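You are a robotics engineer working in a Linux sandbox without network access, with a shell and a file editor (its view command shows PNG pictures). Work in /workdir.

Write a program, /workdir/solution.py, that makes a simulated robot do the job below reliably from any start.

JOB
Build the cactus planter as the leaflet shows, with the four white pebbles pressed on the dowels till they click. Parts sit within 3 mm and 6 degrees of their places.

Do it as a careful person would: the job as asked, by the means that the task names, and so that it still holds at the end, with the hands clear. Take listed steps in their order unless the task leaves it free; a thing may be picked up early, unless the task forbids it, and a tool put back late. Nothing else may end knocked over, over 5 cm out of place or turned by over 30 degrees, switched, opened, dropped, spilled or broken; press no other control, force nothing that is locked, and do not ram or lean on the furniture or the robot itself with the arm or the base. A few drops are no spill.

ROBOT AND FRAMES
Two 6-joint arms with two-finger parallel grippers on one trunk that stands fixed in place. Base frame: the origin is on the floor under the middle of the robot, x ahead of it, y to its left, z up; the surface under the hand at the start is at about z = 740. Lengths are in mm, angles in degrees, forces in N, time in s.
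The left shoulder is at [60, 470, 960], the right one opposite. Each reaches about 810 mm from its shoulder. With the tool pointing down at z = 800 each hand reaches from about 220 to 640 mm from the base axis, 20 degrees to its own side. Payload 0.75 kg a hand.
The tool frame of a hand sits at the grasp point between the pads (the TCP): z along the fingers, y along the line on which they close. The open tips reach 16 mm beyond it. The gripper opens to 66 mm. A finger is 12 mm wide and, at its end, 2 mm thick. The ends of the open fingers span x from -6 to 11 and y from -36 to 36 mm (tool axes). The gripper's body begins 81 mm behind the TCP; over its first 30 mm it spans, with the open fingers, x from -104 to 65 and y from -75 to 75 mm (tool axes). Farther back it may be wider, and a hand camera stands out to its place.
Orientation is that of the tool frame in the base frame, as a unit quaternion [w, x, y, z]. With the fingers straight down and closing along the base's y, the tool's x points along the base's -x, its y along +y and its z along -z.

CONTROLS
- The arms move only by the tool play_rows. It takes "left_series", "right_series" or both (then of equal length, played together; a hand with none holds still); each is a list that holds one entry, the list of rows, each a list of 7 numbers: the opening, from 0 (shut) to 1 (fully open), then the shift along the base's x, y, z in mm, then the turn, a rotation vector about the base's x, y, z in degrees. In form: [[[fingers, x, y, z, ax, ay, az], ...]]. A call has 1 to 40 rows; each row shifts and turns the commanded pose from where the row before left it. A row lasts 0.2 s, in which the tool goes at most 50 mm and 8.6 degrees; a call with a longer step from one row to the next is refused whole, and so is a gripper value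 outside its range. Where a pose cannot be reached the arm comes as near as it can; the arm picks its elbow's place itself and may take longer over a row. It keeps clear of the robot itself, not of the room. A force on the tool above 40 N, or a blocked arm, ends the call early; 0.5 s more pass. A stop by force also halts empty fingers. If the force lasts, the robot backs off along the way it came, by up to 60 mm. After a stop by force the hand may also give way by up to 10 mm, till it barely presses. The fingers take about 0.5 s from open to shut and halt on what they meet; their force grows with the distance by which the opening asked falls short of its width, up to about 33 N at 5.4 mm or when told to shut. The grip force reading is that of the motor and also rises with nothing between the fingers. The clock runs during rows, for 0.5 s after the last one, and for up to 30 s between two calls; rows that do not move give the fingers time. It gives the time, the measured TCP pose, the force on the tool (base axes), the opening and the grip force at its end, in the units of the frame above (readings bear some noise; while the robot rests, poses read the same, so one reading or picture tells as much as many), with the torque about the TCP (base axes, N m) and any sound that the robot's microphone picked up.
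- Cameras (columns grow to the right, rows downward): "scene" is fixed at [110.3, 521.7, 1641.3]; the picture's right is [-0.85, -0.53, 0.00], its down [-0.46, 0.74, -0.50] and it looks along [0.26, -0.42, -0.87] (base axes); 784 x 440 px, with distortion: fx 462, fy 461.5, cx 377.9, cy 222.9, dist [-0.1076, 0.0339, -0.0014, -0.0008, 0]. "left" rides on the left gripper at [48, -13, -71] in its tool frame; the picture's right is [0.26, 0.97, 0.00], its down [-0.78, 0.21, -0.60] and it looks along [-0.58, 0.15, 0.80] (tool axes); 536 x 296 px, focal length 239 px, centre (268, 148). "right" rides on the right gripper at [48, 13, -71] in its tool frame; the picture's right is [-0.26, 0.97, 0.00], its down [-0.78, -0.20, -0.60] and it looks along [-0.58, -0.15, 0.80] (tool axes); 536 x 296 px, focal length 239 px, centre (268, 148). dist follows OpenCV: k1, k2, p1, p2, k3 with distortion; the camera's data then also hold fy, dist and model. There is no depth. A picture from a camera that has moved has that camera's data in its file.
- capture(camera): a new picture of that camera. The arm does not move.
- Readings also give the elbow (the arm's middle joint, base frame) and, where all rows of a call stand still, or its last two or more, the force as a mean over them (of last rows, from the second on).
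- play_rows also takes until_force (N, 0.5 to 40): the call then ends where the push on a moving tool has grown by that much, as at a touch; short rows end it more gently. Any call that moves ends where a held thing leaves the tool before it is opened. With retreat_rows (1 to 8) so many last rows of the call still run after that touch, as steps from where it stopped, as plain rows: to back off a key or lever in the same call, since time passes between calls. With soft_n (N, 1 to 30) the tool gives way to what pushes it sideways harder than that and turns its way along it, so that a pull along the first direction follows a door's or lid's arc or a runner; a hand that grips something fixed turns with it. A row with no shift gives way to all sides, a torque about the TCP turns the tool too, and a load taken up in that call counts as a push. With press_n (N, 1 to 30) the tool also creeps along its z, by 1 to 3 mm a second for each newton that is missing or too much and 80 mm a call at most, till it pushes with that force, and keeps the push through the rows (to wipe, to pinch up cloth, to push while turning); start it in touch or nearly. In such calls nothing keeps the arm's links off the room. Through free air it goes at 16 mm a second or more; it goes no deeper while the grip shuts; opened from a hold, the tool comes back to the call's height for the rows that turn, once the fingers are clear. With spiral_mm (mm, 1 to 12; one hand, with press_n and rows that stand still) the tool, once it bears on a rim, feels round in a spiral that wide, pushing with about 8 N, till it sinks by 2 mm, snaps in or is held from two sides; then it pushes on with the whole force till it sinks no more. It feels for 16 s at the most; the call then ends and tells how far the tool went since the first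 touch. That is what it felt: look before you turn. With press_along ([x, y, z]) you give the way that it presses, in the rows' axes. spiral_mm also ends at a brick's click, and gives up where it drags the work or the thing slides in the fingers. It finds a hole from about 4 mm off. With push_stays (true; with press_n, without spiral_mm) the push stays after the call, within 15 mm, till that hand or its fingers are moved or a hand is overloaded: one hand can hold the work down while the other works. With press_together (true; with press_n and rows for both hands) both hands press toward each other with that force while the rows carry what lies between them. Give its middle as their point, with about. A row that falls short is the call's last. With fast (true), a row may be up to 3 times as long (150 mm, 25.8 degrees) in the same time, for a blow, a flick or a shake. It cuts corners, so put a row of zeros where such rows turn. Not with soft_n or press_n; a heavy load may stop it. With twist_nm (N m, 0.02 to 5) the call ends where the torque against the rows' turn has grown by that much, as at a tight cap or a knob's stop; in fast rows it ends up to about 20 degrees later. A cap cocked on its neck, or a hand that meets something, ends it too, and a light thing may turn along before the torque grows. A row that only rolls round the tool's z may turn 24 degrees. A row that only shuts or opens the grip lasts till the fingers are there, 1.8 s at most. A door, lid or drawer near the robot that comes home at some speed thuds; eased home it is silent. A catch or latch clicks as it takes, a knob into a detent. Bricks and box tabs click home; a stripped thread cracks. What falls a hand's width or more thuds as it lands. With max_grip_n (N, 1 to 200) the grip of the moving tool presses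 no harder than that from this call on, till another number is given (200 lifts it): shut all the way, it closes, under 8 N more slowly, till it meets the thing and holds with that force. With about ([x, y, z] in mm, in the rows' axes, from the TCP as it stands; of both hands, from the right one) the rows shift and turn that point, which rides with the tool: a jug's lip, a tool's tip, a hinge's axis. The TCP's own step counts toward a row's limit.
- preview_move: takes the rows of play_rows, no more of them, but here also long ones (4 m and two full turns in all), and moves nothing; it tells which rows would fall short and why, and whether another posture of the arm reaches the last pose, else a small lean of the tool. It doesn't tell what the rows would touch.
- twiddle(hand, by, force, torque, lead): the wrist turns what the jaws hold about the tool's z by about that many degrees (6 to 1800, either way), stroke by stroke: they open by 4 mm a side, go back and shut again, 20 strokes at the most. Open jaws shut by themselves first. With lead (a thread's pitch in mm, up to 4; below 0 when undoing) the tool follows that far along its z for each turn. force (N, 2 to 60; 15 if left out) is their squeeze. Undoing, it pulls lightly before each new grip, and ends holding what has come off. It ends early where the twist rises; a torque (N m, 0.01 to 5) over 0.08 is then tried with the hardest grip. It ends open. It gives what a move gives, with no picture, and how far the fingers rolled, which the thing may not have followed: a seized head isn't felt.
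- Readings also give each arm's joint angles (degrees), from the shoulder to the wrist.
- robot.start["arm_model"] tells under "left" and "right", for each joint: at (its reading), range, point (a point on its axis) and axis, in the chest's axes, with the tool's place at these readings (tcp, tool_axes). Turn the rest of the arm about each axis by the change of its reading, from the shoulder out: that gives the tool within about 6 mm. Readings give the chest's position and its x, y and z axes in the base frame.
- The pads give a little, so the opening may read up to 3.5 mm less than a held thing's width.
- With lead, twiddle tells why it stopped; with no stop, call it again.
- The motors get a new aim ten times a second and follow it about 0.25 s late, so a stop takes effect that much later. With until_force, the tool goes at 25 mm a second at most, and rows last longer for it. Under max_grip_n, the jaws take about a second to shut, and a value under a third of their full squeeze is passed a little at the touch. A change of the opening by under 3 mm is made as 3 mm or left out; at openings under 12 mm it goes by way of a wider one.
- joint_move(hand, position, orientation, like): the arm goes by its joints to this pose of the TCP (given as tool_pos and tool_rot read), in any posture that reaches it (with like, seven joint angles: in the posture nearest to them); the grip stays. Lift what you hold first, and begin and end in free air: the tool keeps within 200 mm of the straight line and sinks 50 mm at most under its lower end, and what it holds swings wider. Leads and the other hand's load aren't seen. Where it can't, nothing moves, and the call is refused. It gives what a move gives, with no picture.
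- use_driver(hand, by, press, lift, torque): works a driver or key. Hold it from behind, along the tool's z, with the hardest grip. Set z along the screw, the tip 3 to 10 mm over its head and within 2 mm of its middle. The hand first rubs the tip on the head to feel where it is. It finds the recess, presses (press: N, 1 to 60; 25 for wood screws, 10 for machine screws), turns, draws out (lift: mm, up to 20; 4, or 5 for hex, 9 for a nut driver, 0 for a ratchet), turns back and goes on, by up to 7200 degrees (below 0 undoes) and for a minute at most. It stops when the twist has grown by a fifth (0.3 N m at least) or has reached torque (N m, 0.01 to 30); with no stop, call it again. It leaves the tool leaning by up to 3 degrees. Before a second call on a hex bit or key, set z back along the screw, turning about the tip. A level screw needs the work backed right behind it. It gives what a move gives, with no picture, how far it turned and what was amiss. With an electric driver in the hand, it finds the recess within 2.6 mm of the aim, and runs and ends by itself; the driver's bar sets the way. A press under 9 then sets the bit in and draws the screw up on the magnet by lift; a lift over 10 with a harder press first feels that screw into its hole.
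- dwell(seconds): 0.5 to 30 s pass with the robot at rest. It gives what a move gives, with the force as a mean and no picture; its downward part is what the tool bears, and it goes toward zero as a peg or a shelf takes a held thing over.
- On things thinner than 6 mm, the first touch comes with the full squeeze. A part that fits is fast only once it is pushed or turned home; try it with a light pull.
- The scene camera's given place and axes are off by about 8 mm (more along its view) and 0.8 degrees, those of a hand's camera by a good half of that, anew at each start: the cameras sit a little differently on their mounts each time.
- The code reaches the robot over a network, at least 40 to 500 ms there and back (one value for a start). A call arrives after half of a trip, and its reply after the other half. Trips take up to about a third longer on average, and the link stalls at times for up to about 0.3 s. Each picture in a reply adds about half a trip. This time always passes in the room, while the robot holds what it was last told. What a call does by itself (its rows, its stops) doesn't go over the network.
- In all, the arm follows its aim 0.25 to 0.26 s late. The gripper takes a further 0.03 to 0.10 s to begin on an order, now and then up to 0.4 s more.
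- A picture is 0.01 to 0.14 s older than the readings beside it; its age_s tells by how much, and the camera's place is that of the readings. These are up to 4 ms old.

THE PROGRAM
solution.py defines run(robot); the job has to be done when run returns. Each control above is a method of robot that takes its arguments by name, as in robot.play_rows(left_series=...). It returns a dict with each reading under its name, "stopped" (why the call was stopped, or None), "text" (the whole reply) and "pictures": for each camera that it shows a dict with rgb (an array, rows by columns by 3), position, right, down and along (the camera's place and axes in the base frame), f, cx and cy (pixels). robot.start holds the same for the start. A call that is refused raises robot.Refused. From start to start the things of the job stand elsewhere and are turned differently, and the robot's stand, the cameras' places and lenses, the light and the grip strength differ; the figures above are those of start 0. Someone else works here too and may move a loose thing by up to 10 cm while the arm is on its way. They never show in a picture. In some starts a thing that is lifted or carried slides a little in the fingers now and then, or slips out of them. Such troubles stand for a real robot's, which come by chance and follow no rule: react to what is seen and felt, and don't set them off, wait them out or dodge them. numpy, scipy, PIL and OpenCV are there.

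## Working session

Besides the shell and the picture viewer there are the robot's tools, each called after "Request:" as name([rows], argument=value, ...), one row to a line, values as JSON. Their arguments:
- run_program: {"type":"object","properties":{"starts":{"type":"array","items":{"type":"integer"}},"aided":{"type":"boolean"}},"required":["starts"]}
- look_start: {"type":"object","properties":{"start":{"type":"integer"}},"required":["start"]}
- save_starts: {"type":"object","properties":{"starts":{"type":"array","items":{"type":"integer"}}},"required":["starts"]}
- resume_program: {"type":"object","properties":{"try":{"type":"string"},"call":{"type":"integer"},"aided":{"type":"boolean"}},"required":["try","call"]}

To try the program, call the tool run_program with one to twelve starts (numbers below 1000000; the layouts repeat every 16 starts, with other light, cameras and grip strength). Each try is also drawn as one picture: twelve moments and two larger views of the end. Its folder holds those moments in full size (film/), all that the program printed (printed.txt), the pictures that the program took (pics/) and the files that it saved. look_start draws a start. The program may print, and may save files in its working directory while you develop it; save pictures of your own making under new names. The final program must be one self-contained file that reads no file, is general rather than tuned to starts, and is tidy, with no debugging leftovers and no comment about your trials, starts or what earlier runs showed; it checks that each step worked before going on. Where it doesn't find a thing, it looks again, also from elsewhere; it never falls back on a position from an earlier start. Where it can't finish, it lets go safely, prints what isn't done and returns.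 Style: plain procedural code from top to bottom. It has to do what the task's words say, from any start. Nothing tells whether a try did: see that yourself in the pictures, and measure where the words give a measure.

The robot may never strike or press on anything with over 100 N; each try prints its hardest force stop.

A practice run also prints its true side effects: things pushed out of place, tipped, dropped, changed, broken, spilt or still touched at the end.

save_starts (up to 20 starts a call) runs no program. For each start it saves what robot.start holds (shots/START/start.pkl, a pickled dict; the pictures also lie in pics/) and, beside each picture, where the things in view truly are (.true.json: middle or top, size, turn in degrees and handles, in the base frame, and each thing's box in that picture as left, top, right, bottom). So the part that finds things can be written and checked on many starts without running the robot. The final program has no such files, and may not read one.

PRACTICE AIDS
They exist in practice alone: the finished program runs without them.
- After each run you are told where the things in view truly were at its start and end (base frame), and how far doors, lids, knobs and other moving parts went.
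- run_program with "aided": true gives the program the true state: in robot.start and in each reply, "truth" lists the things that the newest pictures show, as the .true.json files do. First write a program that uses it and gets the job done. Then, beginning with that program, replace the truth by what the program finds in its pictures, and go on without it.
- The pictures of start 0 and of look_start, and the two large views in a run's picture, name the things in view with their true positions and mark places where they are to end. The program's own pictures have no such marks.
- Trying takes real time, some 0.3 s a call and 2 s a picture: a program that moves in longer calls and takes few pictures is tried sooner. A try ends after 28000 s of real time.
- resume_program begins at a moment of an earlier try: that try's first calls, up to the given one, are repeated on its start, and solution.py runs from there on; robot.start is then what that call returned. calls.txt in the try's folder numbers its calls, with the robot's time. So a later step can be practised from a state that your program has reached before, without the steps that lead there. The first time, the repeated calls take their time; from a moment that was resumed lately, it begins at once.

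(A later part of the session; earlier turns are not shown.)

```bash
cd /workdir && cat src/p4_vision.py
```

```text
# ---------------------------------------------------------------- what is known

ARM_DOUBT = np.r_[np.array([1.0, 0.6, 0.8, 2.4, 1.5, 2.0]) * DEG,  # joint offsets
                  np.full(3, 0.4 * DEG), 4, 4, 4,  # camera mount
                  np.full(3, 0.25 * DEG), 4, 3, 2,  # shoulder
                  1, 1]  # upper arm and forearm
VIEW_DOUBT = np.r_[np.full(3, 0.06 * DEG), np.full(3, 0.25)]
SIZE_DOUBT = 0.3  # how far a whole outline may lie outside or inside the shape
GLARE = 0.12  # pixels by which the bright side of an edge spreads over the dark side


def new_world(robot):
    """The unknowns are both arms' calibration and every thing's pose.

    spread is their covariance, drift how far they have been moved since it was last updated."""
    doubt = np.r_[ARM_DOUBT, ARM_DOUBT, np.ones(6 * 22)]
    world = SimpleNamespace(robot=robot, arms={hand: new_arm(hand) for hand in HANDS}, things=[],
                            spread=np.diag(doubt**2), drift=np.zeros(len(doubt)), clutter=np.full((1, 1), TABLE),
                            base=None, seats=leaflet(), clicks=0, surveys=0, setbacks=0, dice=np.random.default_rng(0))
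    for i, arm in enumerate(world.arms.values()):
        arm.slot = slice(20 * i, 20 * i + 20)
    note(world, robot.start)
    return world


def doubts(across, height, lean, yaw):
    """Standard deviations of a pose, from mm and degrees."""
    return np.array([lean * DEG, lean * DEG, yaw * DEG, across, across, height])


def loosen(world, thing, doubt):
    """Forgets how well the thing's pose was known."""
    world.spread[thing.slot, :] = world.spread[:, thing.slot] = world.drift[thing.slot] = 0
    world.spread[thing.slot, thing.slot] = np.diag(doubt**2)


def add_thing(world, kind, pose, doubt):
    """A thing's pose is given in the frame of its holder: the room, an arm's tool or another thing."""
    first = min(set(range(40, len(world.spread), 6)) - {thing.slot.start for thing in world.things})
    thing = SimpleNamespace(kind=kind, pose=pose, holder=None, slot=slice(first, first + 6))
    world.things.append(thing)
    loosen(world, thing, doubt)
    return thing


def forget(world, thing):
    world.things = [other for other in world.things if other is not thing]


def riders(world, thing):
    return [other for other in world.things if other.holder is thing]


def holder_frame(thing, view=None):
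    if thing.holder is None:
        return np.eye(4)
    if not hasattr(thing.holder, "hand"):
        return pose_of(thing.holder, view)
    if view is not None and view.arm is thing.holder:
        return tool_at(view.arm.true, view.joints)
    return tool_of(thing.holder)


def pose_of(thing, view=None):
    return holder_frame(thing, view) @ thing.pose


# ---------------------------------------------------------------- pictures

def stated_camera(picture):
    return pose_from(np.array([picture[way] for way in ("right", "down", "along")]).T, picture["position"])


def new_view(arm, picture):
    return SimpleNamespace(arm=arm, joints=joints_for(arm.stated, stated_camera(picture) @ inverse(arm.stated.mount)),
                           opening=arm.opening, rgb=np.ascontiguousarray(picture["rgb"], np.uint8),
                           focus=picture["f"], middle=np.array([picture["cx"], picture["cy"]]) - 0.5)


def camera_of(view):
    return tool_at(view.arm.true, view.joints) @ view.arm.true.mount


def pixels_of(view, camera, points):
    """Where points show in the picture; those behind the camera fall far outside it."""
    seen = (points - camera[:3, 3]) @ camera[:3, :3]
    pixels = seen[..., :2] / np.maximum(seen[..., 2:], 1) * view.focus + view.middle
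    return np.where(seen[..., 2:] > 15, pixels, -1e4)


def pixel_rays(view, camera, stride):
    rows, columns = np.mgrid[0:view.rgb.shape[0]:stride, 0:view.rgb.shape[1]:stride]
    pixels = np.c_[columns.ravel(), rows.ravel()] + (stride - 1) / 2
    return np.c_[(pixels - view.middle) / view.focus, np.ones(len(pixels))] @ camera[:3, :3].T, rows.shape


def sample(image, pixels):
    """The image's values at an array of pixels with two leading axes; 0 outside it."""
    pixels = np.clip(pixels, -100, 2000).astype(np.float32)
    return cv2.remap(image, pixels[..., 0], pixels[..., 1], cv2.INTER_LINEAR)


def mask_fingers(view, margin=1.0):
    """view.clear becomes 1 where the fingers leave the picture free."""
    rays, shape = pixel_rays(view, view.arm.true.mount, 4)
    clear = np.ones(len(rays), np.float32)
    for side, pieces in FINGERS.items():
        for piece in pieces:
            hits = hit_distances(piece, shift(y=side * view.opening / 2), view.arm.true.mount[:3, 3], rays, margin)
            clear[np.isfinite(hits)] = 0
    view.clear = cv2.resize(clear.reshape(shape), view.rgb.shape[1::-1])


# hue in degrees, its tolerance, and the least saturation
HUES = {"blue": (152, 32, 0.16), "orange": (-37, 17, 0.36), "red": (2, 17, 0.3), "pink": (29, 13, 0.35),
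        "yellow": (-83, 12, 0.42), "lime": (-107, 12, 0.27), "green": (-130, 15, 0.24), "teal": (-151, 14, 0.22),
        "wood": (-60, 14, 0.31)}


def ramp(values, zero, one):
    return np.clip((values - zero) / (one - zero), 0, 1)


def table_colour(views):
    """The colour that the bare table has in one camera."""
    grid = np.stack(np.meshgrid(np.arange(320, 620, 8), np.arange(-500, 500, 8), [TABLE]), -1)[:, :, 0]
    colours = []
    for view in views:
        pixels = pixels_of(view, camera_of(view), grid)
        colours.append(sample(view.rgb, pixels)[sample(view.clear, pixels) > 0.99])
    colours = np.concatenate(colours).astype(float) + 1
    warmth = colours[:, 0] / colours[:, 2]
    colours = colours[(warmth > 1.08) & (warmth < 1.7) & (colours[:, 1] > 90)]
    if len(colours) < 500:
        raise Trouble("the table is not to be seen")
    unclipped = colours[colours.max(1) < 250]
    return np.median(unclipped if len(unclipped) > 200 else colours, 0)


def paint(view):
    """view.maps tells for each colour how much each pixel looks like it, from 0 to 255."""
    smooth = cv2.GaussianBlur(view.rgb.astype(np.float32), (0, 0), 0.7)
    red, green, blue = cv2.split(np.log(smooth / view.arm.table_colour.astype(np.float32) + 0.04))
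    across, upward = red - green + 0.09, blue - green - 0.17
    hue, saturation = np.degrees(np.arctan2(upward, across)), np.hypot(across, upward)
    light = np.maximum(red, np.maximum(green, blue - 0.17))
    maps = {name: ramp(abs((hue - middle + 180) % 360 - 180), 1.3 * width, 0.7 * width)
            * ramp(saturation, 0.8 * least, 1.2 * least) for name, (middle, width, least) in HUES.items()}
    maps["blue"] *= ramp(light, -1.1, -0.7)
    maps["dark"] = np.maximum(ramp(light, -0.45, -0.75) * (1 - maps["orange"]), maps["red"])
    maps["white"] = ramp(saturation, 0.18, 0.09) * ramp(light, -0.6, -0.3)
    table = ramp(np.hypot(red - green, blue - green), 0.12, 0.06) * ramp(light, -0.8, -0.5)
    maps["pebble"] = 0.4 * maps["white"] + 0.6 * ramp(blue, -0.4, 0.6)
    maps["bare"] = np.maximum(table, ramp(smooth[..., 1], 235, 248))
    grain = cv2.GaussianBlur(abs(green - cv2.medianBlur(green, 5)), (0, 0), 4)
    maps["gravel"] = ramp(grain, 0.006, 0.018) * ramp(cv2.GaussianBlur(saturation, (0, 0), 3), 0.3, 0.22) \
        * ramp(cv2.GaussianBlur(light, (0, 0), 3), -0.7, -0.4)
    maps["planter"] = np.maximum(maps["orange"], np.maximum(maps["dark"], maps["gravel"]))
    view.maps = {name: (values * 255).astype(np.uint8) for name, values in maps.items()}


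# ---------------------------------------------------------------- fitting outlines

def hidden(world, view, eye, points):
    """Which points lie behind a known thing."""
    out = np.zeros(len(points), bool)
    for thing in world.things:
        pose = pose_of(thing, view)
        for piece in SHAPES[thing.kind]:
            out |= hit_distances(piece, pose, eye, points - eye, -0.3) < 0.995
    return out


def outline(world, view, things):
    """Visible points on the outlines of the things, with the outward direction in the picture."""
    camera = camera_of(view)
    eye = camera[:3, 3]
    parts = []
    for number, thing in enumerate(things):
        pose = pose_of(thing, view)
        local_eye = apply(inverse(pose), eye)
        for piece in SHAPES[thing.kind]:
            facing = np.einsum("nij,nj->ni", piece.faces, local_eye - piece.points) > 0
            rim = facing[:, 0] != facing[:, 1]
            points, ways = piece.points[rim], piece.ways[rim]
            outward = np.cross(ways, points - local_eye)
            outward *= (np.sign(((points - piece.centre) * outward).sum(1)) / length(outward))[:, None]
            points = points + piece.rounding * (outward - piece.faces[rim].sum(1))
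            parts.append((np.full(len(points), number), np.full(len(points), COLOURS.index(piece.colour)), points,
                          apply(pose, points), ways @ pose[:3, :3].T, outward @ pose[:3, :3].T))
    owner, colour, local, points, ways, outward = map(np.concatenate, zip(*parts))
    pixels = pixels_of(view, camera, points)
    keep = sample(view.clear, pixels[None])[0] > 0.5
    keep[keep] = ~hidden(world, view, eye, points[keep])
    normals = (outward @ camera[:3, :3])[:, :2]
    span = np.minimum(length(pixels_of(view, camera, points + ways) - pixels), 20)
    scale = view.focus / length(points - eye)
    return SimpleNamespace(owner=owner[keep], colour=colour[keep], local=local[keep], pixels=pixels[keep],
                           normals=normals[keep] / length(normals[keep])[:, None], span=span[keep], scale=scale[keep])


def find_edges(world, view, things, reach):
    """Looks up to reach pixels to both sides of each outline point for the true edge.

    Far searches go by where the piece's colour ends, near ones by the sharpest change there."""
    edges = outline(world, view, things)
    rows = np.arange(len(edges.owner))
    edges.off, edges.trust = np.zeros(len(rows)), np.zeros(len(rows))
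    if not len(rows):
        return edges
    stride, width = max(0.5, reach / 12), 5
    steps = int(reach / stride) + width + 1
    offsets = np.arange(-steps, steps + 1) * stride
    inner = slice(width, -width)
    lines = edges.pixels[:, None] + edges.normals[:, None] * offsets[:, None]
    beside = edges.normals[:, None, ::-1] * [1, -1]
    colours = sum(sample(view.rgb, lines + beside * k).astype(np.float32) for k in (-1, 0, 1)) / 3
    change = (np.roll(colours, -1, 1) - np.roll(colours, 1, 1))[:, inner]
    contrast = length(change)
    ends = np.zeros(contrast.shape, np.float32)
    for index in np.unique(edges.colour):
        name, own = COLOURS[index], edges.colour == index
        if name == "hole":
            contrast[own] = np.maximum(change[own].sum(2), 0) / np.sqrt(3)
        if name in view.maps:
            step = np.r_[np.ones(width), 0, -np.ones(width)][None] / width / 255
            ends[own] = cv2.filter2D(sample(view.maps[name], lines[own]), cv2.CV_32F, step)[:, inner]
        else:
            ends[own] = np.minimum(contrast[own] / 40, 1)
    clear = cv2.erode(sample(view.clear, lines), np.ones((1, 7)))[:, inner] > 0.6
    signal = ends if reach > 4 else contrast
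    peaks = (signal >= np.roll(signal, 1, 1)) & (signal >= np.roll(signal, -1, 1)) & clear
    peaks[:, [0, -1]] = False
    strength = peaks * (ends if reach > 4 else contrast * np.clip(ends + 0.2, 0, 1))
    best = np.clip((strength * np.exp(-0.5 * (offsets[inner] / reach) ** 2)).argmax(1), 1, signal.shape[1] - 2)
    low, peak, high = (signal[rows, best + k] for k in (-1, 0, 1))
    edges.off = offsets[inner][best] + stride * np.clip((high - low) / (4 * peak - 2 * low - 2 * high + 1e-3), -1, 1)
    edges.off += GLARE * np.sign(change[rows, best].sum(1))
    edges.trust = ramp(strength[rows, best], *((0.2, 0.6) if reach > 4 else (1.5, 7)))
    edges.span *= clear[:, clear.shape[1] // 2]
    return edges


def influence(world, view, thing, origin):
    """How each unknown, and last the view's own error, moves the thing against the camera."""
    arm = view.arm
    out = np.zeros((6, len(world.spread) + 6))
    out[:, -6:] = twists(camera_of(view), origin)
    own = out[:, arm.slot]
    own[:, 6:12] = -out[:, -6:]
    while True:
        frame = holder_frame(thing, view).copy()
        frame[:3, 3] = pose_of(thing, view)[:3, 3]
        out[:, thing.slot] = twists(frame, origin)
        if thing.holder is None or hasattr(thing.holder, "hand"):
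            break
        thing = thing.holder
    if thing.holder is arm:
        out[:, -6:] = 0
        return out
    links = arm_links(arm.true, view.joints)
    own[:, :6] = -joint_twists(arm.true, view.joints, origin)
    own[:, 12:18] = -twists(arm.true.shoulder, origin)
    own[3:, 18:] = -np.c_[links[1][:3, 2], links[2][:3, 0]]
    return out


def misfits(view, camera, pose, edges, rows):
    """How far outline points lie outside their edges, and how that grows as the thing moves."""
    points = apply(pose, edges.local[rows])
    seen = (points - camera[:3, 3]) @ camera[:3, :3]
    normals = edges.normals[rows]
    slopes = seen[:, :2] / seen[:, 2:]
    errors = ((slopes * view.focus + view.middle - edges.pixels[rows]) * normals).sum(1) - edges.off[rows]
    pull = (np.c_[normals, -(normals * slopes).sum(1)] * view.focus / seen[:, 2:]) @ camera[:3, :3].T
    return errors, np.c_[np.cross(points - pose[:3, 3], pull), pull]


def solve_out(matrix, vector, doubt):
    """Normal equations without their last unknowns, which have this doubt."""
    n = len(matrix) - len(doubt)
    gain = np.linalg.solve(matrix[n:, n:] + np.diag(doubt**-2.0), matrix[n:, :n]).T
    return matrix[:n, :n] - gain @ matrix[n:, :n], vector[:n] - gain @ vector[n:]


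def view_equations(world, view, things, edges, blur):
    camera = camera_of(view)
    size = len(world.spread) + 6
    matrix, vector = np.zeros((size, size)), np.zeros(size)
    for number, thing in enumerate(things):
        rows = (edges.owner == number) & (edges.trust > 0)
        if rows.sum() < 4:
            continue
        pose = pose_of(thing, view)
        errors, slopes = misfits(view, camera, pose, edges, rows)
        weights = edges.trust[rows] * np.minimum(edges.span[rows] / 3, 1) / (1 + (errors / (1.6 * blur)) ** 2) ** 2 / blur**2
        holes = edges.colour[rows] == COLOURS.index("hole")
        slopes = np.c_[slopes, slopes, edges.scale[rows] * holes, edges.scale[rows] * ~holes]
        shape_doubt = np.r_[np.full(3, 0.1 / length(CORNERS[thing.kind]).max()), np.full(3, 0.1), SIZE_DOUBT, SIZE_DOUBT]
        small, side = solve_out(slopes.T @ (slopes * weights[:, None]), slopes.T @ (weights * errors), shape_doubt)
        moves = influence(world, view, thing, pose[:3, 3])
        matrix += moves.T @ small @ moves
        vector += moves.T @ side
    return solve_out(matrix, vector, VIEW_DOUBT)


def take_step(world, step):
    world.drift += step
    for arm in world.arms.values():
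        build, change = arm.true, step[arm.slot]
        build.offsets = build.offsets + change[:6]
        build.mount = build.mount @ nudge(change[6:12])
        build.shoulder = build.shoulder @ nudge(change[12:18])
        build.upper += change[18]
        build.fore += change[19]
    for thing in world.things:
        place = thing.pose[:3, 3] + step[thing.slot][3:]
        thing.pose = nudge(step[thing.slot]) @ thing.pose
        thing.pose[:3, 3] = place


def adjust(world, views, things, reaches, learn=True):
    """Fits the calibration and the things' poses to the edges in the views, from coarse to fine."""
    prior = np.linalg.inv(world.spread)
    for reach in reaches:
        found = [find_edges(world, view, things, reach) for view in views]
        for blur in (reach / 2, reach / 3):
            matrix, vector = prior.copy(), prior @ world.drift
            for view, edges in zip(views, found):
                more_matrix, more_vector = view_equations(world, view, things, edges, blur)
                matrix += more_matrix
                vector += more_vector
            take_step(world, -np.linalg.solve(matrix, vector))
    if learn:
        spread = np.linalg.inv(matrix)
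        world.spread = (spread + spread.T) / 2
        world.drift[:] = 0


def support(world, views, things):
    """The length, in pixels, of the things' visible outline, and the share of it that lies on edges."""
    seen = matched = 0.0
    for view in views:
        edges = find_edges(world, view, things, 2.5)
        seen += edges.span.sum()
        matched += (edges.span * edges.trust * ramp(abs(edges.off) / np.maximum(1, 0.7 * edges.scale), 1.6, 0.6)).sum()
    return seen, matched / max(seen, 1)


def snapshot(world):
    return (world.spread.copy(), world.drift.copy(), [(arm, copy(arm.true)) for arm in world.arms.values()],
            [(thing, thing.pose, thing.holder) for thing in world.things])


def restore(world, saved):
    spread, drift, builds, things = saved
    world.spread, world.drift = spread.copy(), drift.copy()
    world.things = [thing for thing, _, _ in things]
    for arm, build in builds:
        arm.true = copy(build)
    for thing, pose, holder in things:
        thing.pose, thing.holder = pose, holder
```

```bash
cd /workdir && for r in runs/031_* runs/030_* runs/029_*; do echo == $r; grep -A1 -E "> (CHECKED|SEATED) [0-9]+ bed" $r/dev.txt | grep -E "CHECKED|SEATED| off" | cut -c1-120; done | head -190; grep -l checks2 *.py
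```

```text
== runs/031_start144
 > SEATED 574 bed true-mine [-0.5 -0.2  0.5] z 784.0 tilt 0 /0 dyaw 0 
 > CHECKED 771 bed true-mine [-0.2 -0.9  0.6] z 784.0 tilt 0 /0 dyaw 1 
 off 0.24 [-1.    1.63 -0.1 ]
 > CHECKED 795 bed true-mine [ 0.3 -0.4  0.5] z 784.0 tilt 0 /0 dyaw 0 
 off -0.01 [-0.05 -0.52  0.03]
== runs/031_start145
 > SEATED 649 bed true-mine [0.2 0.  0.5] z 784.0 tilt 0 /0 dyaw 0 
 > CHECKED 798 bed true-mine [-0.5  0.7  0.5] z 784.0 tilt 0 /0 dyaw 0 
 off -0.33 [-0.91 -0.48 -0.05]
== runs/031_start146
 > SEATED 728 bed true-mine [-0.2  1.1  0.5] z 784.0 tilt 0 /0 dyaw 0 
 > CHECKED 957 bed true-mine [-0.1  0.8  0.7] z 784.0 tilt 0 /0 dyaw 0 
 off 0.74 [ 2.27 -0.16 -0.2 ]
 > CHECKED 986 bed true-mine [-0.1  0.7  0.8] z 784.0 tilt 0 /0 dyaw -0 
 off 0.22 [ 0.84  0.03 -0.29]
== runs/031_start147
 > SEATED 654 bed true-mine [-0.2  0.   0.7] z 784.0 tilt 0 /0 dyaw 0 
 > CHECKED 861 bed true-mine [0.5 0.  0.4] z 784.0 tilt 0 /0 dyaw 0 
 off -0.36 [-1.63 -1.64  0.11]
 > CHECKED 887 bed true-mine [0.6 0.7 0.8] z 784.0 tilt 0 /0 dyaw 0 
 off -0.08 [ 0.6  0.9 -0.3]
== runs/031_start149
 > SEATED 808 bed true-mine [0.2 0.1 0.6] z 784.0 tilt 0 /0 dyaw 0 
 > CHECKED 1115 bed true-mine [-0.4 -0.1  0.8] z 784.0 tilt 0 /0 dyaw -0 
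 off 0.28 [ 1.09  2.26 -0.31]
 > CHECKED 1142 bed true-mine [ 0.7 -0.1  0.6] z 784.0 tilt 0 /0 dyaw -0 
 off 0.16 [ 1.44  0.82 -0.14]
 > CHECKED 1169 bed true-mine [ 0.5 -0.   0.7] z 784.0 tilt 0 /0 dyaw 0 
 off -0.21 [ 0.94  0.04 -0.17]
== runs/031_start150
== runs/031_start152
 > SEATED 729 bed true-mine [-0.7 -0.8  0.6] z 784.0 tilt 0 /0 dyaw 0 
 > CHECKED 881 bed true-mine [-0.3  0.3  0.4] z 784.0 tilt 0 /0 dyaw -0 
 off -0.51 [-1.4   2.15  0.11]
 > CHECKED 907 bed true-mine [ 0.2 -0.8  0.4] z 784.0 tilt 0 /1 dyaw -1 
 off 0.58 [-0.76  1.58  0.09]
 > CHECKED 933 bed true-mine [ 0.5 -0.8  0.4] z 784.0 tilt 0 /1 dyaw -0 
 off 0.11 [0.86 0.52 0.12]
== runs/031_start154
== runs/031_start155
 > SEATED 856 bed true-mine [-1.  -1.2  0.5] z 784.0 tilt 0 /0 dyaw 0 
 > CHECKED 1005 bed true-mine [-0.7 -0.5  0.1] z 784.0 tilt 0 /0 dyaw 0 
 off -0.1 [ 0.65 -2.3   0.36]
 > CHECKED 1027 bed true-mine [-0.1 -0.6  0.3] z 784.0 tilt 0 /0 dyaw 0 
 off -0.17 [ 0.75 -1.52  0.25]
 > CHECKED 1051 bed true-mine [-0.8 -0.3  0.4] z 784.0 tilt 0 /0 dyaw -0 
 off 0.11 [-0.63  0.38  0.15]
== runs/031_start156
 > SEATED 907 bed true-mine [-0.2  0.6  0.6] z 784.0 tilt 0 /0 dyaw -0 
 > CHECKED 1056 bed true-mine [-0.6  0.7  0.9] z 784.0 tilt 0 /0 dyaw 0 
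 off -0.05 [ 0.94  2.13 -0.38]
 > CHECKED 1080 bed true-mine [ 0.5 -0.3  0.6] z 784.0 tilt 0 /0 dyaw 0 
 off -0.12 [ 0.09 -0.48 -0.1 ]
== runs/031_start157
 > SEATED 720 bed true-mine [-0.6  0.9  0.5] z 784.0 tilt 0 /0 dyaw -0 
 > CHECKED 904 bed true-mine [-0.6  0.7  1. ] z 784.0 tilt 0 /0 dyaw -0 
 off 1.18 [-0.96  0.85 -0.48]
== runs/031_start158
 > SEATED 688 bed true-mine [ 0.1 -0.   0.5] z 784.0 tilt 0 /0 dyaw -0 
 > CHECKED 863 bed true-mine [ 0.1 -0.3  1.1] z 784.0 tilt 0 /0 dyaw -1 
 off -0.15 [ 0.47 -0.51 -0.63]
== runs/030_start129
== runs/030_start130
 > SEATED 730 bed true-mine [0.6 0.2 0.5] z 784.0 tilt 0 /0 dyaw -1 
 > CHECKED 936 bed true-mine [-0.3  0.5  1. ] z 784.0 tilt 0 /0 dyaw -0 
 off 0.13 [ 1.68  2.38 -0.47]
 > CHECKED 961 bed true-mine [-3.2 -0.1  1. ] z 784.0 tilt 0 /0 dyaw -0 
 off 0.2 [ 1.02  0.79 -0.48]
== runs/030_start131
 > SEATED 669 bed true-mine [1.1 0.3 0.6] z 784.0 tilt 0 /0 dyaw -0 
 > CHECKED 858 bed true-mine [ 1.  -0.5  0.6] z 784.0 tilt 0 /0 dyaw -0 
 off 0.37 [ 2.36 -1.77 -0.12]
 > CHECKED 882 bed true-mine [-0.1 -0.3  0.4] z 784.0 tilt 0 /0 dyaw -0 
 off 0.2 [ 1.17 -1.62  0.06]
 > CHECKED 906 bed true-mine [0.7 0.5 0.3] z 784.0 tilt 0 /0 dyaw -0 
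 off 0.06 [-0.13  0.33  0.17]
== runs/030_start132
 > SEATED 729 bed true-mine [-0.2  0.8  0.5] z 784.0 tilt 0 /0 dyaw 0 
 > CHECKED 917 bed true-mine [-0.2  0.7  0.7] z 784.0 tilt 0 /0 dyaw -0 
 off 0.06 [-0.6  -1.36 -0.19]
 > CHECKED 944 bed true-mine [0.1 0.3 0.7] z 784.0 tilt 0 /0 dyaw -0 
 off 0.2 [-0.11 -0.25 -0.18]
== runs/030_start133
 > SEATED 712 bed true-mine [-0.6 -0.   0.6] z 784.0 tilt 0 /0 dyaw -0 
 > CHECKED 966 bed true-mine [0.  0.9 0.8] z 784.0 tilt 0 /0 dyaw -0 
 off 0.07 [ 0.01  1.97 -0.29]
 > CHECKED 992 bed true-mine [ 0.9 -0.2  0.4] z 784.0 tilt 0 /0 dyaw 0 
 off -0.0 [0.57 1.63 0.11]
 > CHECKED 1016 bed true-mine [-0.4  0.3  0.9] z 784.0 tilt 0 /0 dyaw 0 
 off -0.24 [ 0.41  1.06 -0.37]
== runs/030_start134
 > SEATED 778 bed true-mine [ 0.3 -0.   0.7] z 784.0 tilt 0 /0 dyaw 0 
 > CHECKED 925 bed true-mine [-0.1 -1.1  0.7] z 784.0 tilt 0 /0 dyaw 1 
 off -0.57 [-0.81 -1.73 -0.23]
 > CHECKED 951 bed true-mine [0.4 0.2 0.7] z 784.0 tilt 0 /0 dyaw 0 
 off -0.09 [-1.05  1.09 -0.19]
 > CHECKED 976 bed true-mine [ 0.8 -0.3  0.8] z 784.0 tilt 0 /0 dyaw 0 
 off -0.32 [ 1.69  1.54 -0.3 ]
 > CHECKED 1002 bed true-mine [-0.8 -1.3  0.6] z 784.0 tilt 0 /0 dyaw 0 
 off -0.05 [-0.14  1.6  -0.13]
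== runs/030_start135
 > SEATED 802 bed true-mine [0.5 0.4 0.7] z 784.0 tilt 0 /0 dyaw -0 
 > CHECKED 1161 bed true-mine [-0.4  0.3  0.5] z 784.0 tilt 0 /0 dyaw 1 
 off 0.19 [-1.74  0.34 -0.03]
 > CHECKED 1190 bed true-mine [ 0.2 -0.5  0.4] z 784.0 tilt 0 /0 dyaw 0 
 off -0.16 [-0.02 -0.5   0.07]
== runs/030_start136
 > SEATED 1191 bed true-mine [-0.7 -0.2  0.6] z 784.0 tilt 0 /0 dyaw -0 
 > CHECKED 1368 bed true-mine [0.1 0.4 1.1] z 784.0 tilt 0 /0 dyaw 1 
 off 0.24 [ 1.75  2.04 -0.62]
 > CHECKED 1393 bed true-mine [ 0.2 -0.4  0.9] z 784.0 tilt 0 /0 dyaw 1 
 off 0.09 [ 2.42  2.23 -0.39]
 > CHECKED 1418 bed true-mine [ 0.2 -0.5  0.9] z 784.0 tilt 0 /0 dyaw -0 
 off 0.01 [ 2.36  2.32 -0.35]
 > CHECKED 1449 bed true-mine [-0.9  0.3  1.1] z 784.0 tilt 0 /0 dyaw -0 
 off 0.15 [ 1.31  1.93 -0.56]
== runs/030_start137
 > SEATED 661 bed true-mine [-0.2  0.3  0.7] z 784.0 tilt 0 /0 dyaw -0 
 > CHECKED 905 bed true-mine [-0.   0.1  0.9] z 784.0 tilt 0 /0 dyaw -0 
 off 1.23 [ 2.22  0.4  -0.35]
 > CHECKED 933 bed true-mine [0.1 0.8 0.8] z 784.0 tilt 0 /0 dyaw 0 
 off -0.01 [ 1.37  0.88 -0.28]
 > CHECKED 960 bed true-mine [-0.   0.3  0.6] z 784.0 tilt 0 /0 dyaw 0 
 off -0.16 [-0.71  0.92 -0.12]
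== runs/030_start138
 > SEATED 783 bed true-mine [-0.3 -1.   0.5] z 784.0 tilt 0 /0 dyaw 1 
 > CHECKED 959 bed true-mine [-0.7  0.4  0.7] z 784.0 tilt 0 /0 dyaw 0 
 off -0.2 [-0.11  0.21 -0.23]
== runs/030_start139
 > SEATED 806 bed true-mine [-0.5 -0.   0.5] z 784.0 tilt 0 /0 dyaw -1 
 > CHECKED 954 bed true-mine [-0.1  0.1  0.6] z 784.0 tilt 0 /0 dyaw -0 
 off 0.18 [ 1.26  1.54 -0.05]
 > CHECKED 979 bed true-mine [-0.4  0.5  0.4] z 784.0 tilt 0 /0 dyaw 0 
 off -0.05 [0.79 1.67 0.15]
 > CHECKED 1003 bed true-mine [-0.3  0.8  0.1] z 784.0 tilt 0 /0 dyaw 0 
 off -0.23 [0.07 0.63 0.36]
== runs/030_start143
 > SEATED 860 bed true-mine [-0.6 -0.8  0.4] z 784.0 tilt 0 /0 dyaw 0 
 > CHECKED 1012 bed true-mine [0.5 0.4 0.4] z 784.0 tilt 0 /0 dyaw 0 
 off -0.19 [-2.69  0.04  0.14]
 > CHECKED 1037 bed true-mine [1.  0.1 0.5] z 784.0 tilt 0 /0 dyaw 0 
 off -0.17 [-1.29  0.9  -0.  ]
 > CHECKED 1062 bed true-mine [ 0.9 -1.2  0.7] z 784.0 tilt 0 /0 dyaw 0 
 off 0.0 [ 1.55 -0.19 -0.17]
== runs/029_start102
 > SEATED 715 bed true-mine [0.6 0.8 0.8] z 784.0 tilt 0 /0 dyaw -0 
 > CHECKED 1210 bed true-mine [0.3 0.1 0.4] z 784.0 tilt 0 /0 dyaw -0 
 off 0.03 [ 1.19 -2.52  0.57]
== runs/029_start106
 > SEATED 748 bed true-mine [0.7 0.9 1. ] z 784.0 tilt 0 /0 dyaw 0 
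 > CHECKED 898 bed true-mine [0.1 0.2 0.8] z 784.0 tilt 0 /0 dyaw -0 
 off 0.02 [1.18 2.66 0.16]
 > CHECKED 925 bed true-mine [-0.2 -0.   0.7] z 784.0 tilt 0 /0 dyaw 0 
 off -0.08 [1.59 0.08 0.29]
== runs/029_start107
 > SEATED 860 bed true-mine [-0.6  1.1  0.9] z 784.0 tilt 0 /0 dyaw -0 
 > CHECKED 1010 bed true-mine [0.  0.3 0.6] z 784.0 tilt 0 /1 dyaw -1 
 off 0.59 [2.15 1.82 0.41]
 > CHECKED 1038 bed true-mine [-0.1 -0.6  0.7] z 784.0 tilt 0 /1 dyaw -1 
 off -0.26 [2.26 1.23 0.32]
 > CHECKED 1063 bed true-mine [-0.4 -0.8  0.6] z 784.0 tilt 0 /1 dyaw 0 
 off -0.0 [0.44 0.85 0.39]
== runs/029_start108
 > SEATED 662 bed true-mine [ 0.7 -1.1  1. ] z 784.0 tilt 0 /0 dyaw 0 
 > CHECKED 829 bed true-mine [-0.4 -0.6  0.5] z 784.0 tilt 0 /0 dyaw -0 
 off 0.08 [1.33 2.63 0.49]
 > CHECKED 856 bed true-mine [-0.1 -1.2  0.6] z 784.0 tilt 0 /0 dyaw 0 
 off -0.22 [-0.18 -1.65  0.44]
== runs/029_start109
 > SEATED 743 bed true-mine [ 0.1 -0.1  0.9] z 784.0 tilt 0 /0 dyaw -0 
 > CHECKED 976 bed true-mine [ 0.5 -0.3  0.9] z 784.0 tilt 0 /0 dyaw 0 
 off 0.96 [-2.43 -0.36  0.08]
 > CHECKED 1001 bed true-mine [ 0.3 -0.1  0.8] z 784.0 tilt 0 /0 dyaw -0 
 off -0.65 [-1.83  1.71  0.25]
 > CHECKED 1028 bed true-mine [ 0.5 -1.   0.5] z 784.0 tilt 0 /1 dyaw 1 
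 off -0.63 [-0.54  1.02  0.45]
== runs/029_start110
 > SEATED 857 bed true-mine [0.5 2.4 0.9] z 784.0 tilt 0 /0 dyaw 1 
 > CHECKED 1193 bed true-mine [-0.5 -0.1  0.6] z 784.0 tilt 0 /0 dyaw 0 
 off -0.11 [-1.42  2.42  0.44]
 > CHECKED 1214 bed true-mine [-0.6 -0.3  0.8] z 784.0 tilt 0 /0 dyaw 0 
 off -0.29 [0.65 0.26 0.18]
== runs/029_start111
 > SEATED 986 bed true-mine [-0.1  0.3  1. ] z 784.0 tilt 0 /0 dyaw 0 
 > CHECKED 1158 bed true-mine [-0.4  1.   0.6] z 784.0 tilt 0 /0 dyaw 0 
 off -0.24 [0.34 2.04 0.39]
 > CHECKED 1182 bed true-mine [-0.3 -0.7  0.6] z 784.0 tilt 0 /1 dyaw 0 
 off -0.1 [0.26 0.66 0.37]
== runs/029_start112
t60.py
t61.py
t66.py
```

```bash
cd /workdir && cat src/p3_motion.py; grep -n "def best_fit" -A22 src/p5_find.py; grep -n "def leaflet" -A22 src/*.py
```

```text
# ---------------------------------------------------------------- moving

FRICTION = np.array([0.3, 0.85, 0.45, 0.12, 0.12, 0.3]) * DEG
STICKY = np.array([0, 1, 0, 0, 0, 1])  # joints that are left leaning on their friction after a move
NIMBLE = [1, 3, 4, 5]  # joints that make the fine steps
NOD = np.array([0, 0.5, 0, 0, 0, 0]) * DEG
STIFFNESS = np.array([43, 265, 227, 10, 37, 10]) * 1000.0  # N mm a radian
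PARKED = np.array([-8, -14, 107, 0, 87, -8]) * DEG
OVERRUN = 1.4 * DEG  # how far the aim may pass the limits within which poses are planned


def new_arm(hand):
    """joints are as read, aim is what the motors were last told, lead the part of it that overcomes friction."""
    return SimpleNamespace(hand=hand, stated=stated_build(hand), true=stated_build(hand), joints=None, aim=None,
                           lead=np.zeros(6), order=FULL_OPENING, opening=FULL_OPENING, load=0.0, held=None)


def tool_of(arm):
    return tool_at(arm.true, arm.joints)


def listen(world, reply):
    world.clicks += any(word in str(reply.get("heard")) for word in ("snap", "click"))
    if "heard" in reply: say("HEARD", reply["heard"]) #dev
    return reply


def note(world, reply):
    world.time = reply["time"]
    for hand, arm in world.arms.items():
        axes = Rotation.from_quat(np.roll(reply[hand + "_tool_rot"], -1)).as_matrix()
        arm.joints = joints_for(arm.stated, pose_from(axes, reply[hand + "_tool_pos"]))
        arm.opening = reply[hand + "_gripper_width"]
        arm.load = reply[hand + "_ft_force"][2]
    return listen(world, reply)


def aim_for(joints):
    """The aim at which these joints rest in the middle of their friction, against gravity."""
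    sag = np.zeros(np.shape(joints))
    sag[..., 1] = -0.65 - 1.25 * np.sin(joints[..., 1])
    sag[..., 2] = -0.57
    sag[..., 3] = 0.45 * np.sin(joints[..., 3])
    sag[..., 4] = -0.3 * np.sin(joints[..., 1] + joints[..., 2] + joints[..., 4])
    return joints + sag * DEG


def play(world, arm, aims):
    """Sends the motors through these aims, one a row."""
    rows = []
    for aim in np.clip(aims, JOINT_LOW - OVERRUN, JOINT_HIGH + OVERRUN):
        before, after = tool_at(arm.stated, np.array([arm.aim, aim]))
        move = after[:3, 3] - before[:3, 3]
        spin = step_of(after @ inverse(before))[:3] / DEG
        parts = int(max(length(move) / 49, length(spin) / 8.4)) + 1
        rows += [np.r_[arm.order / FULL_OPENING, move / parts, spin / parts].tolist()] * parts
        arm.aim = aim
    for first in range(0, len(rows), 40):
        reply = note(world, world.robot.play_rows(**{arm.hand + "_series": [rows[first:first + 40]]}))
        stopped = reply["stopped"] or "out of reach" in reply["text"] and "it could not go that far"
        if stopped:
            anchor(world, arm, arm.joints)
        if arm.held and arm.opening < 3:
            stopped = "the held thing left the tool"
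        if stopped:
            raise Trouble(f"the {arm.hand} arm stopped: {stopped}")


def anchor(world, arm, joints):
    """Goes to these joints, or else nearer to the parked ones, by an absolute move.

    Afterwards the aim is known exactly, whereas over many rows small errors add up."""
    for share in (0, 0.03, 0.1, 0.3):
        arm.aim, arm.lead = aim_for(np.clip(joints + share * (PARKED - joints), JOINT_LOW, JOINT_HIGH)), np.zeros(6)
        tool = tool_at(arm.stated, arm.aim)
        with suppress(world.robot.Refused):
            return note(world, world.robot.joint_move(
                hand=arm.hand, position=tool[:3, 3].tolist(),
                orientation=np.roll(Rotation.from_matrix(tool[:3, :3]).as_quat(), 1).tolist(),
                like=np.insert(arm.aim / DEG, 2, 0).tolist()))
    raise Trouble(f"the {arm.hand} arm does not move")


def densely(waypoints, count=12):
    return np.vstack([waypoints[0]] + [np.linspace(a, b, count + 1)[1:] for a, b in zip(waypoints, waypoints[1:])])


def glide(world, arm, waypoints, pace=36.0):
    """Goes through joint waypoints at pace mm a row, pushing each joint through its friction."""
    path = densely([arm.joints, *waypoints])
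    tools = tool_at(arm.stated, path)
    shifts = length(np.diff(tools[:, :3, 3], axis=0))
    turns = length(np.diff(tools[:, :3, :3], axis=0).reshape(-1, 9)) / np.sqrt(2)
    effort = np.r_[0, np.cumsum(np.maximum(shifts, turns / DEG * 4.7) / pace + 1e-9)]
    count = int(effort[-1]) + 3
    speeds = np.minimum(2.5, np.minimum(np.arange(count) + 1, count - np.arange(count)))
    marks = np.r_[0, np.cumsum(speeds)] / speeds.sum() * effort[-1]
    stops = np.column_stack([np.interp(marks, effort, angles) for angles in path.T])
    push = np.tanh(np.diff(stops, axis=0) / speeds[:, None] * speeds.sum() / FRICTION * 3) * FRICTION
    aims = aim_for(stops[1:]) + push
    arm.lead = push[-1] * STICKY
    play(world, arm, [*aims, aims[-1], aim_for(stops[-1]) + arm.lead])


def between(start, end, share):
    """The pose this share of the straight way from start to end."""
    pose = nudge(np.r_[step_of(end @ inverse(start))[:3] * share, 0, 0, 0]) @ start
    pose[:3, 3] = start[:3, 3] + share * (end[:3, 3] - start[:3, 3])
    return pose


def line(arm, start, end):
    """Joint waypoints on the straight way between two tool poses."""
    step = step_of(inverse(start) @ end)
    shares = np.linspace(0, 1, int(max(length(step[3:]) / 12, length(step[:3]) / (4 * DEG))) + 2)[1:]
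    tools = np.array([between(start, end, share) for share in shares])
    return np.clip(joints_for(arm.true, tools), JOINT_LOW - DEG, JOINT_HIGH + DEG)


def slide(world, arm, tool, pace=10.0):
    glide(world, arm, line(arm, tool_of(arm), tool), pace)


def twists(frame, origin):
    """How turns about and shifts along a frame's axes move a body, as seen at the origin."""
    axes = frame[:3, :3]
    return np.block([[axes, np.zeros((3, 3))], [np.cross(axes.T, origin - frame[:3, 3]).T, axes]])


def joint_twists(build, joints, origin):
    return np.column_stack([twists(link, origin)[:, axis] * (1 if axis == 1 else build.side)
                            for link, axis in zip(arm_links(build, joints), (2, 1, 1, 0, 1, 0))])


def miss(arm, tool, point):
    """The turn and the shift, of a point of the tool frame, that are lacking to the wanted tool pose."""
    now = tool_of(arm)
    return np.r_[step_of(tool @ inverse(now))[:3], apply(tool, point) - apply(now, point)]


def fine_step(arm, point, wanted):
    """The change of the nimble joints that turns and shifts a point of the tool frame so; the tool may lean for it."""
    weights = np.array([25, 25, 100, 1, 1, 1])
    moves = joint_twists(arm.true, arm.joints, apply(tool_of(arm), point))[:, NIMBLE]
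    step = np.zeros(6)
    step[NIMBLE] = np.linalg.lstsq(moves * weights[:, None], wanted * weights, rcond=None)[0]
    return step


def inch(world, arm, tool, point, rows=1):
    """A fine step, never upward, that brings a point of the tool frame nearer to its place.

    The motors ignore very small changes, so the step begins with a nod that stays within the shoulder's friction."""
    wanted = miss(arm, tool, point) * [0.5, 0.5, 0.6, 0.5, 0.5, 1]
    wanted[5] = min(wanted[5], 0)
    step = fine_step(arm, point, wanted)
    lead = arm.lead.copy()
    lead[1] = max(lead[1], 0.75 * FRICTION[1])
    if abs(step[5]) > 0.2 * DEG:
        lead[5] = 0.75 * FRICTION[5] * np.sign(step[5])
    aims = arm.aim + lead - arm.lead + np.outer(np.arange(1, rows + 1) / rows, step)
    arm.lead = lead
    play(world, arm, [aims[0] - NOD, *aims, aims[-1]])


def wiggle(world, arm, point, radius):
    """Leads a point of the tool frame round in a level spiral and back, twisting the tool a little."""
    shares = np.arange(1, 25) / 24
    angles = shares * 7 * np.pi
    steps = [fine_step(arm, point, np.r_[0, 0, 0.2 * DEG * np.sin(0.6 * angle), np.cos(angle), np.sin(angle), 0])
             * radius * np.sqrt(share) for share, angle in zip(shares, angles)]
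    play(world, arm, [*(arm.aim + steps), arm.aim, arm.aim])


def push(world, arm, point, force):
    """Presses a point of the tool frame straight down, by aiming each joint as far on as that force bends it."""
    bend = -force * joint_twists(arm.true, arm.joints, apply(tool_of(arm), point))[5] / STIFFNESS
    play(world, arm, arm.aim + np.outer([0.25, 0.5, 0.75, 1, 1], bend))


def set_opening(world, arm, opening):
    arm.order = min(opening, FULL_OPENING)
    play(world, arm, [arm.aim] * 2)
147:def best_fit(world, views, things, trials, slack):
148-    """Tries poses of the first thing, each with its doubt and perhaps slack mm off; gives back the best one fitted."""
149-    saved, fits = snapshot(world), []
150-    for things[0].pose, doubt in trials:
151-        loosen(world, things[0], doubt)
152-        adjust(world, views, things, reaches_for(views, things[0], slack), learn=False)
153-        seen, share = support(world, views, things)
154-        share, merit = (share, seen * (share - 0.4)) if seen > 40 else (0.0, -np.inf)
155-        fits.append(SimpleNamespace(pose=things[0].pose, doubt=doubt, share=share, merit=merit))
156-        restore(world, saved)
157-    return max(fits, key=lambda fit: fit.merit)
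158-
159-
160-def reaches_for(views, thing, slack):
161-    """How far, in pixels, to search round by round for the edges of a thing that may be slack mm off."""
162-    scale = max([view.focus / length(camera_of(view)[:3, 3] - pose_of(thing, view)[:3, 3]) for view in views], default=1)
163-    return [reach for reach in slack * scale * 0.62 ** np.arange(5) if reach > 4] + [3.9, 3, 2]
164-
165-
166-def nearest_views(views, point, count):
167-    """The views that show the point largest and from above."""
168-    def merit(view):
169-        camera = camera_of(view)
src/p6_plan.py:201:def leaflet():
src/p6_plan.py-202-    """The seats of all parts in the frame of the base, whose x points to the robot's right."""
src/p6_plan.py-203-    x, y = DOWELS[0]
src/p6_plan.py-204-    seats = [seat(0, "long slat", 0, side * y, 0.5 * SLAT) for side in (-1, 1)]
src/p6_plan.py-205-    seats += [seat(1, "short slat", side * x, 0, 1.5 * SLAT, np.pi / 2) for side in (-1, 1)]
src/p6_plan.py-206-    seats += [seat(2, "long slat", 0, side * y, 2.5 * SLAT) for side in (-1, 1)]
src/p6_plan.py-207-    seats += [seat(3, "pebble", *dowel, 3 * SLAT + PEBBLE / 2 + 1) for dowel in DOWELS]
src/p6_plan.py-208-    seats += [seat(4, "bed", 0, 0, BED[2] / 2 + 0.5)]
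src/p6_plan.py-209-    for place, kind in enumerate(("round cactus", "tall cactus", "flat cactus")):
src/p6_plan.py-210-        seats.append(seat(5, kind, (place - 1) * HOLE_PITCH, 0, BED[2] + 1 - SHAPES[kind][0].corners[:, 2].min()))
src/p6_plan.py-211-    return seats
src/p6_plan.py-212-
src/p6_plan.py-213-
src/p6_plan.py-214-def seats_due(world):
src/p6_plan.py-215-    """The empty seats of the leaflet's first unfinished step."""
src/p6_plan.py-216-    empty = [seat for seat in world.seats if seat.thing is None]
src/p6_plan.py-217-    return [seat for seat in empty if seat.stage == empty[0].stage]
src/p6_plan.py-218-
src/p6_plan.py-219-
src/p6_plan.py-220-def likenesses(kind):
src/p6_plan.py-221-    """The turns after which a thing looks the same, or nearly so at a cost."""
src/p6_plan.py-222-    if kind.endswith("slat"):
src/p6_plan.py-223-        return np.array([turn(2, yaw) @ turn(0, roll) for yaw in (0, np.pi) for roll in (0, np.pi)]), np.zeros(4)
```

```bash
cd /workdir && cat tail_res.py; awk '/> CHECKED [0-9]+ bed/{f=1} f' runs/030_start134/dev.txt | cut -c1-170 | head -90
```

```text
def run(robot, run=run):
    import sys, pickle, os, time, traceback; sys.path.insert(0, '/workdir'); import devlog, json
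    np.set_printoptions(precision=2, suppress=True, linewidth=200)
    robot = devlog.Log(robot, globals()); opts = json.load(open('/workdir/v/res.json')); globals().update(opts.get('set', {}))
    w = pickle.load(open('/workdir/runs/' + opts['state'], 'rb')); w.robot = robot; w.setbacks = opts.get('setbacks', 0)
    if 'left_tool_rot' in robot.start: note(w, robot.start)
    first = [1]; real = survey
    globals().update(new_world=lambda r: w, wake=lambda w: 0, survey=lambda w: first.pop() if first else real(w))
    exec(opts.get('code', ''), globals(), {'w': w})
    try: run(robot)
    except Exception:
        say(traceback.format_exc()); print(traceback.format_exc()[-400:])
 > CHECKED 925 bed true-mine [-0.1 -1.1  0.7] z 784.0 tilt 0 /0 dyaw 1 
 off -0.57 [-0.81 -1.73 -0.23]
take bed left cost 0.72
  fit 928 base [0. 0.] [ 0.    0.    0.03 -0.24  0.12  0.01] [0.94 0.94]
  fit 928 bed [397.86   0.99] [ 0.   -0.    0.05 -0.14 -0.17 -0.  ] [0.94 0.94]
  fit 930 base [0. 0.] [-0.   -0.   -0.06  0.02  0.17  0.  ] [0.93 0.93]
  fit 930 bed [563.52   0.99] [ 0.   -0.01  0.03 -0.07  0.07  0.  ] [0.93 0.93]
  align [ 0.16  0.13 -0.49] [ 0.    0.24 -7.49]
  align [ 0.14 -0.02 -0.23] [ 0.05  0.47 -1.83]
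  align [ 0.34 -0.   -0.07] [-0.23  0.92 -1.32]
 grip 49.8 of 50.0 tilt -21.0 joints [ 57.15  49.47  61.19 -19.77  65.9  -98.24]
  fit 935 bed [427.45   1.  ] [ 0.05 -0.1  -0.24 -0.08 -0.19 -0.09] [1. 1.]
 > gripped 935 bed true-mine [ 0.8 -0.5  0.8] z 784.0 tilt 0 /0 dyaw -0 
  align [-0.08 -0.31 -0.33] [ 0.88 -1.01 -3.15]
  align [-0.4  -0.47 -0.39] [ 1.25 -1.79  1.17]
  align [0.28 0.05 0.02] [-0.63  1.09  1.14]
  align [-0.04 -0.1  -0.05] [ 0.12 -0.41  1.64]
  lower [0.29 0.05 0.03] [-0.52  0.9  -1.06] lag 2.05
  lower [ 0.07  0.02 -0.01] [-0.22  0.48  0.14] lag 2.76
=== state 945 t 1776.8
  there bed 0.0 0.0
  fit 951 base [442.65   0.88] [-0.03 -0.01 -0.    0.27 -0.04 -0.07] [0.78 0.75]
  fit 951 bed [503.71   0.89] [ 0.01  0.02 -0.15 -1.    1.06 -0.02] [0.78 0.75]
  there? close bed 501.19 0.87
 > CHECKED 951 bed true-mine [0.4 0.2 0.7] z 784.0 tilt 0 /0 dyaw 0 
 off -0.09 [-1.05  1.09 -0.19]
take bed right cost 0.92
  fit 955 base [0. 0.] [ 0.   -0.    0.04  0.12  0.16  0.06] [0.94 0.94]
  fit 955 bed [397.27   1.  ] [ 0.   -0.01 -0.01 -0.16 -0.13 -0.01] [0.94 0.94]
  fit 957 base [0. 0.] [ 0.   -0.01 -0.02 -0.12  0.11  0.01] [0.96 0.96]
  fit 957 bed [541.66   1.  ] [-0.   -0.02  0.06  0.09  0.08 -0.  ] [0.96 0.96]
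  align [-0.27  0.03  0.17] [ 0.18 -0.81 -6.85]
  align [-0.16  0.16  0.07] [-0.44 -1.2  -2.97]
  align [-0.18  0.16  0.18] [-0.74 -1.29 -0.87]
 grip 49.8 of 50.0 tilt -21.0 joints [  58.15   49.7    60.62  -14.35   53.59 -131.3 ]
  fit 962 bed [486.34   0.99] [ 0.27 -0.25  0.13  0.61 -0.14  0.17] [0.99 0.99]
 > gripped 962 bed true-mine [-0.5 -0.3  0.5] z 784.0 tilt 0 /0 dyaw 0 
  align [ 0.46 -0.25  0.16] [ 0.8   2.03 -0.26]
  align [-0.03 -0.08  0.06] [-0.04  0.15 -0.63]
  lower [-0.4  -0.03  0.1 ] [-0.24 -0.56 -3.31] lag 2.52
  lower [ 0.19 -0.18  0.22] [ 0.69  1.3  -0.54] lag 1.37
=== state 970 t 1828.0
  there bed 0.0 0.0
  fit 976 base [444.42   0.91] [-0.02  0.03 -0.01  0.75 -0.22 -0.03] [0.83 0.82]
  fit 976 bed [569.6    0.86] [-0.01 -0.   -0.34  1.69  1.64 -0.14] [0.83 0.82]
  there? close bed 592.99 0.82
 > CHECKED 976 bed true-mine [ 0.8 -0.3  0.8] z 784.0 tilt 0 /0 dyaw 0 
 off -0.32 [ 1.69  1.54 -0.3 ]
take bed left cost 0.9
  fit 980 base [0. 0.] [ 0.    0.   -0.13 -0.16  0.22 -0.  ] [0.9  0.91]
  fit 980 bed [392.01   1.  ] [ 0.   -0.    0.12 -0.11 -0.1   0.  ] [0.9  0.91]
  fit 982 base [0. 0.] [-0.01  0.01 -0.03  0.13 -0.01 -0.01] [0.9 0.9]
  fit 982 bed [550.9    0.97] [-0.02 -0.01  0.04  0.34 -0.02  0.04] [0.9 0.9]
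  align [ 0.05 -0.22 -0.17] [-0.18  0.65 -8.01]
  align [0.43 0.26 0.08] [-1.03  1.62 -4.57]
  align [-0.27 -0.06 -0.28] [ 0.15 -0.91  2.28]
 grip 49.8 of 50.0 tilt -21.0 joints [ 57.62  50.47  59.89 -19.68  66.97 -97.8 ]
  fit 987 bed [418.26   1.  ] [ 0.17  0.22 -0.09 -0.34 -0.09 -0.09] [1.   0.99]
 > gripped 987 bed true-mine [0.9 0.1 0.9] z 784.0 tilt 0 /0 dyaw 0 
  align [-0.62 -0.6  -0.03] [ 2.49 -2.09  0.49]
  align [-0.09 -0.18 -0.03] [ 0.96 -0.16 -0.55]
  align [ 0.06 -0.04 -0.23] [ 0.31  0.42 -0.87]
  lower [-0.15 -0.19 -0.27] [ 0.56 -0.49 -1.05] lag 0
  lower [-0.21  0.14 -0.13] [-0.67 -0.15  0.6 ] lag 0.03
=== state 996 t 1881.4
  there bed 0.0 0.0
  fit 1002 base [496.06   0.94] [ 0.01 -0.02  0.07 -1.65 -0.76 -0.11] [0.81 0.61]
  fit 1002 bed [422.8    0.85] [ 0.02  0.03 -0.09 -0.22  1.43 -0.04] [0.81 0.61]
  there? close bed 419.62 0.86
 > CHECKED 1002 bed true-mine [-0.8 -1.3  0.6] z 784.0 tilt 0 /0 dyaw 0 
 off -0.05 [-0.14  1.6  -0.13]
  fit 1064 base [1385.89    0.87] [-0.    0.    0.11  0.85  0.58 -0.02] [0.78 0.78]
  fit 1064 bed [1687.76    0.87] [-0.03  0.01  0.01 -0.73 -0.67 -0.11] [0.78 0.78]
  there pebble 528.01 0.92
  there pebble 482.19 0.94
  there pebble 594.27 0.96
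  there pebble 573.35 0.95
  there round cactus 1128.49 0.86
  there tall cactus 748.06 0.8
  there flat cactus 922.43 0.87
survey 1064 emptied [] missing []
```

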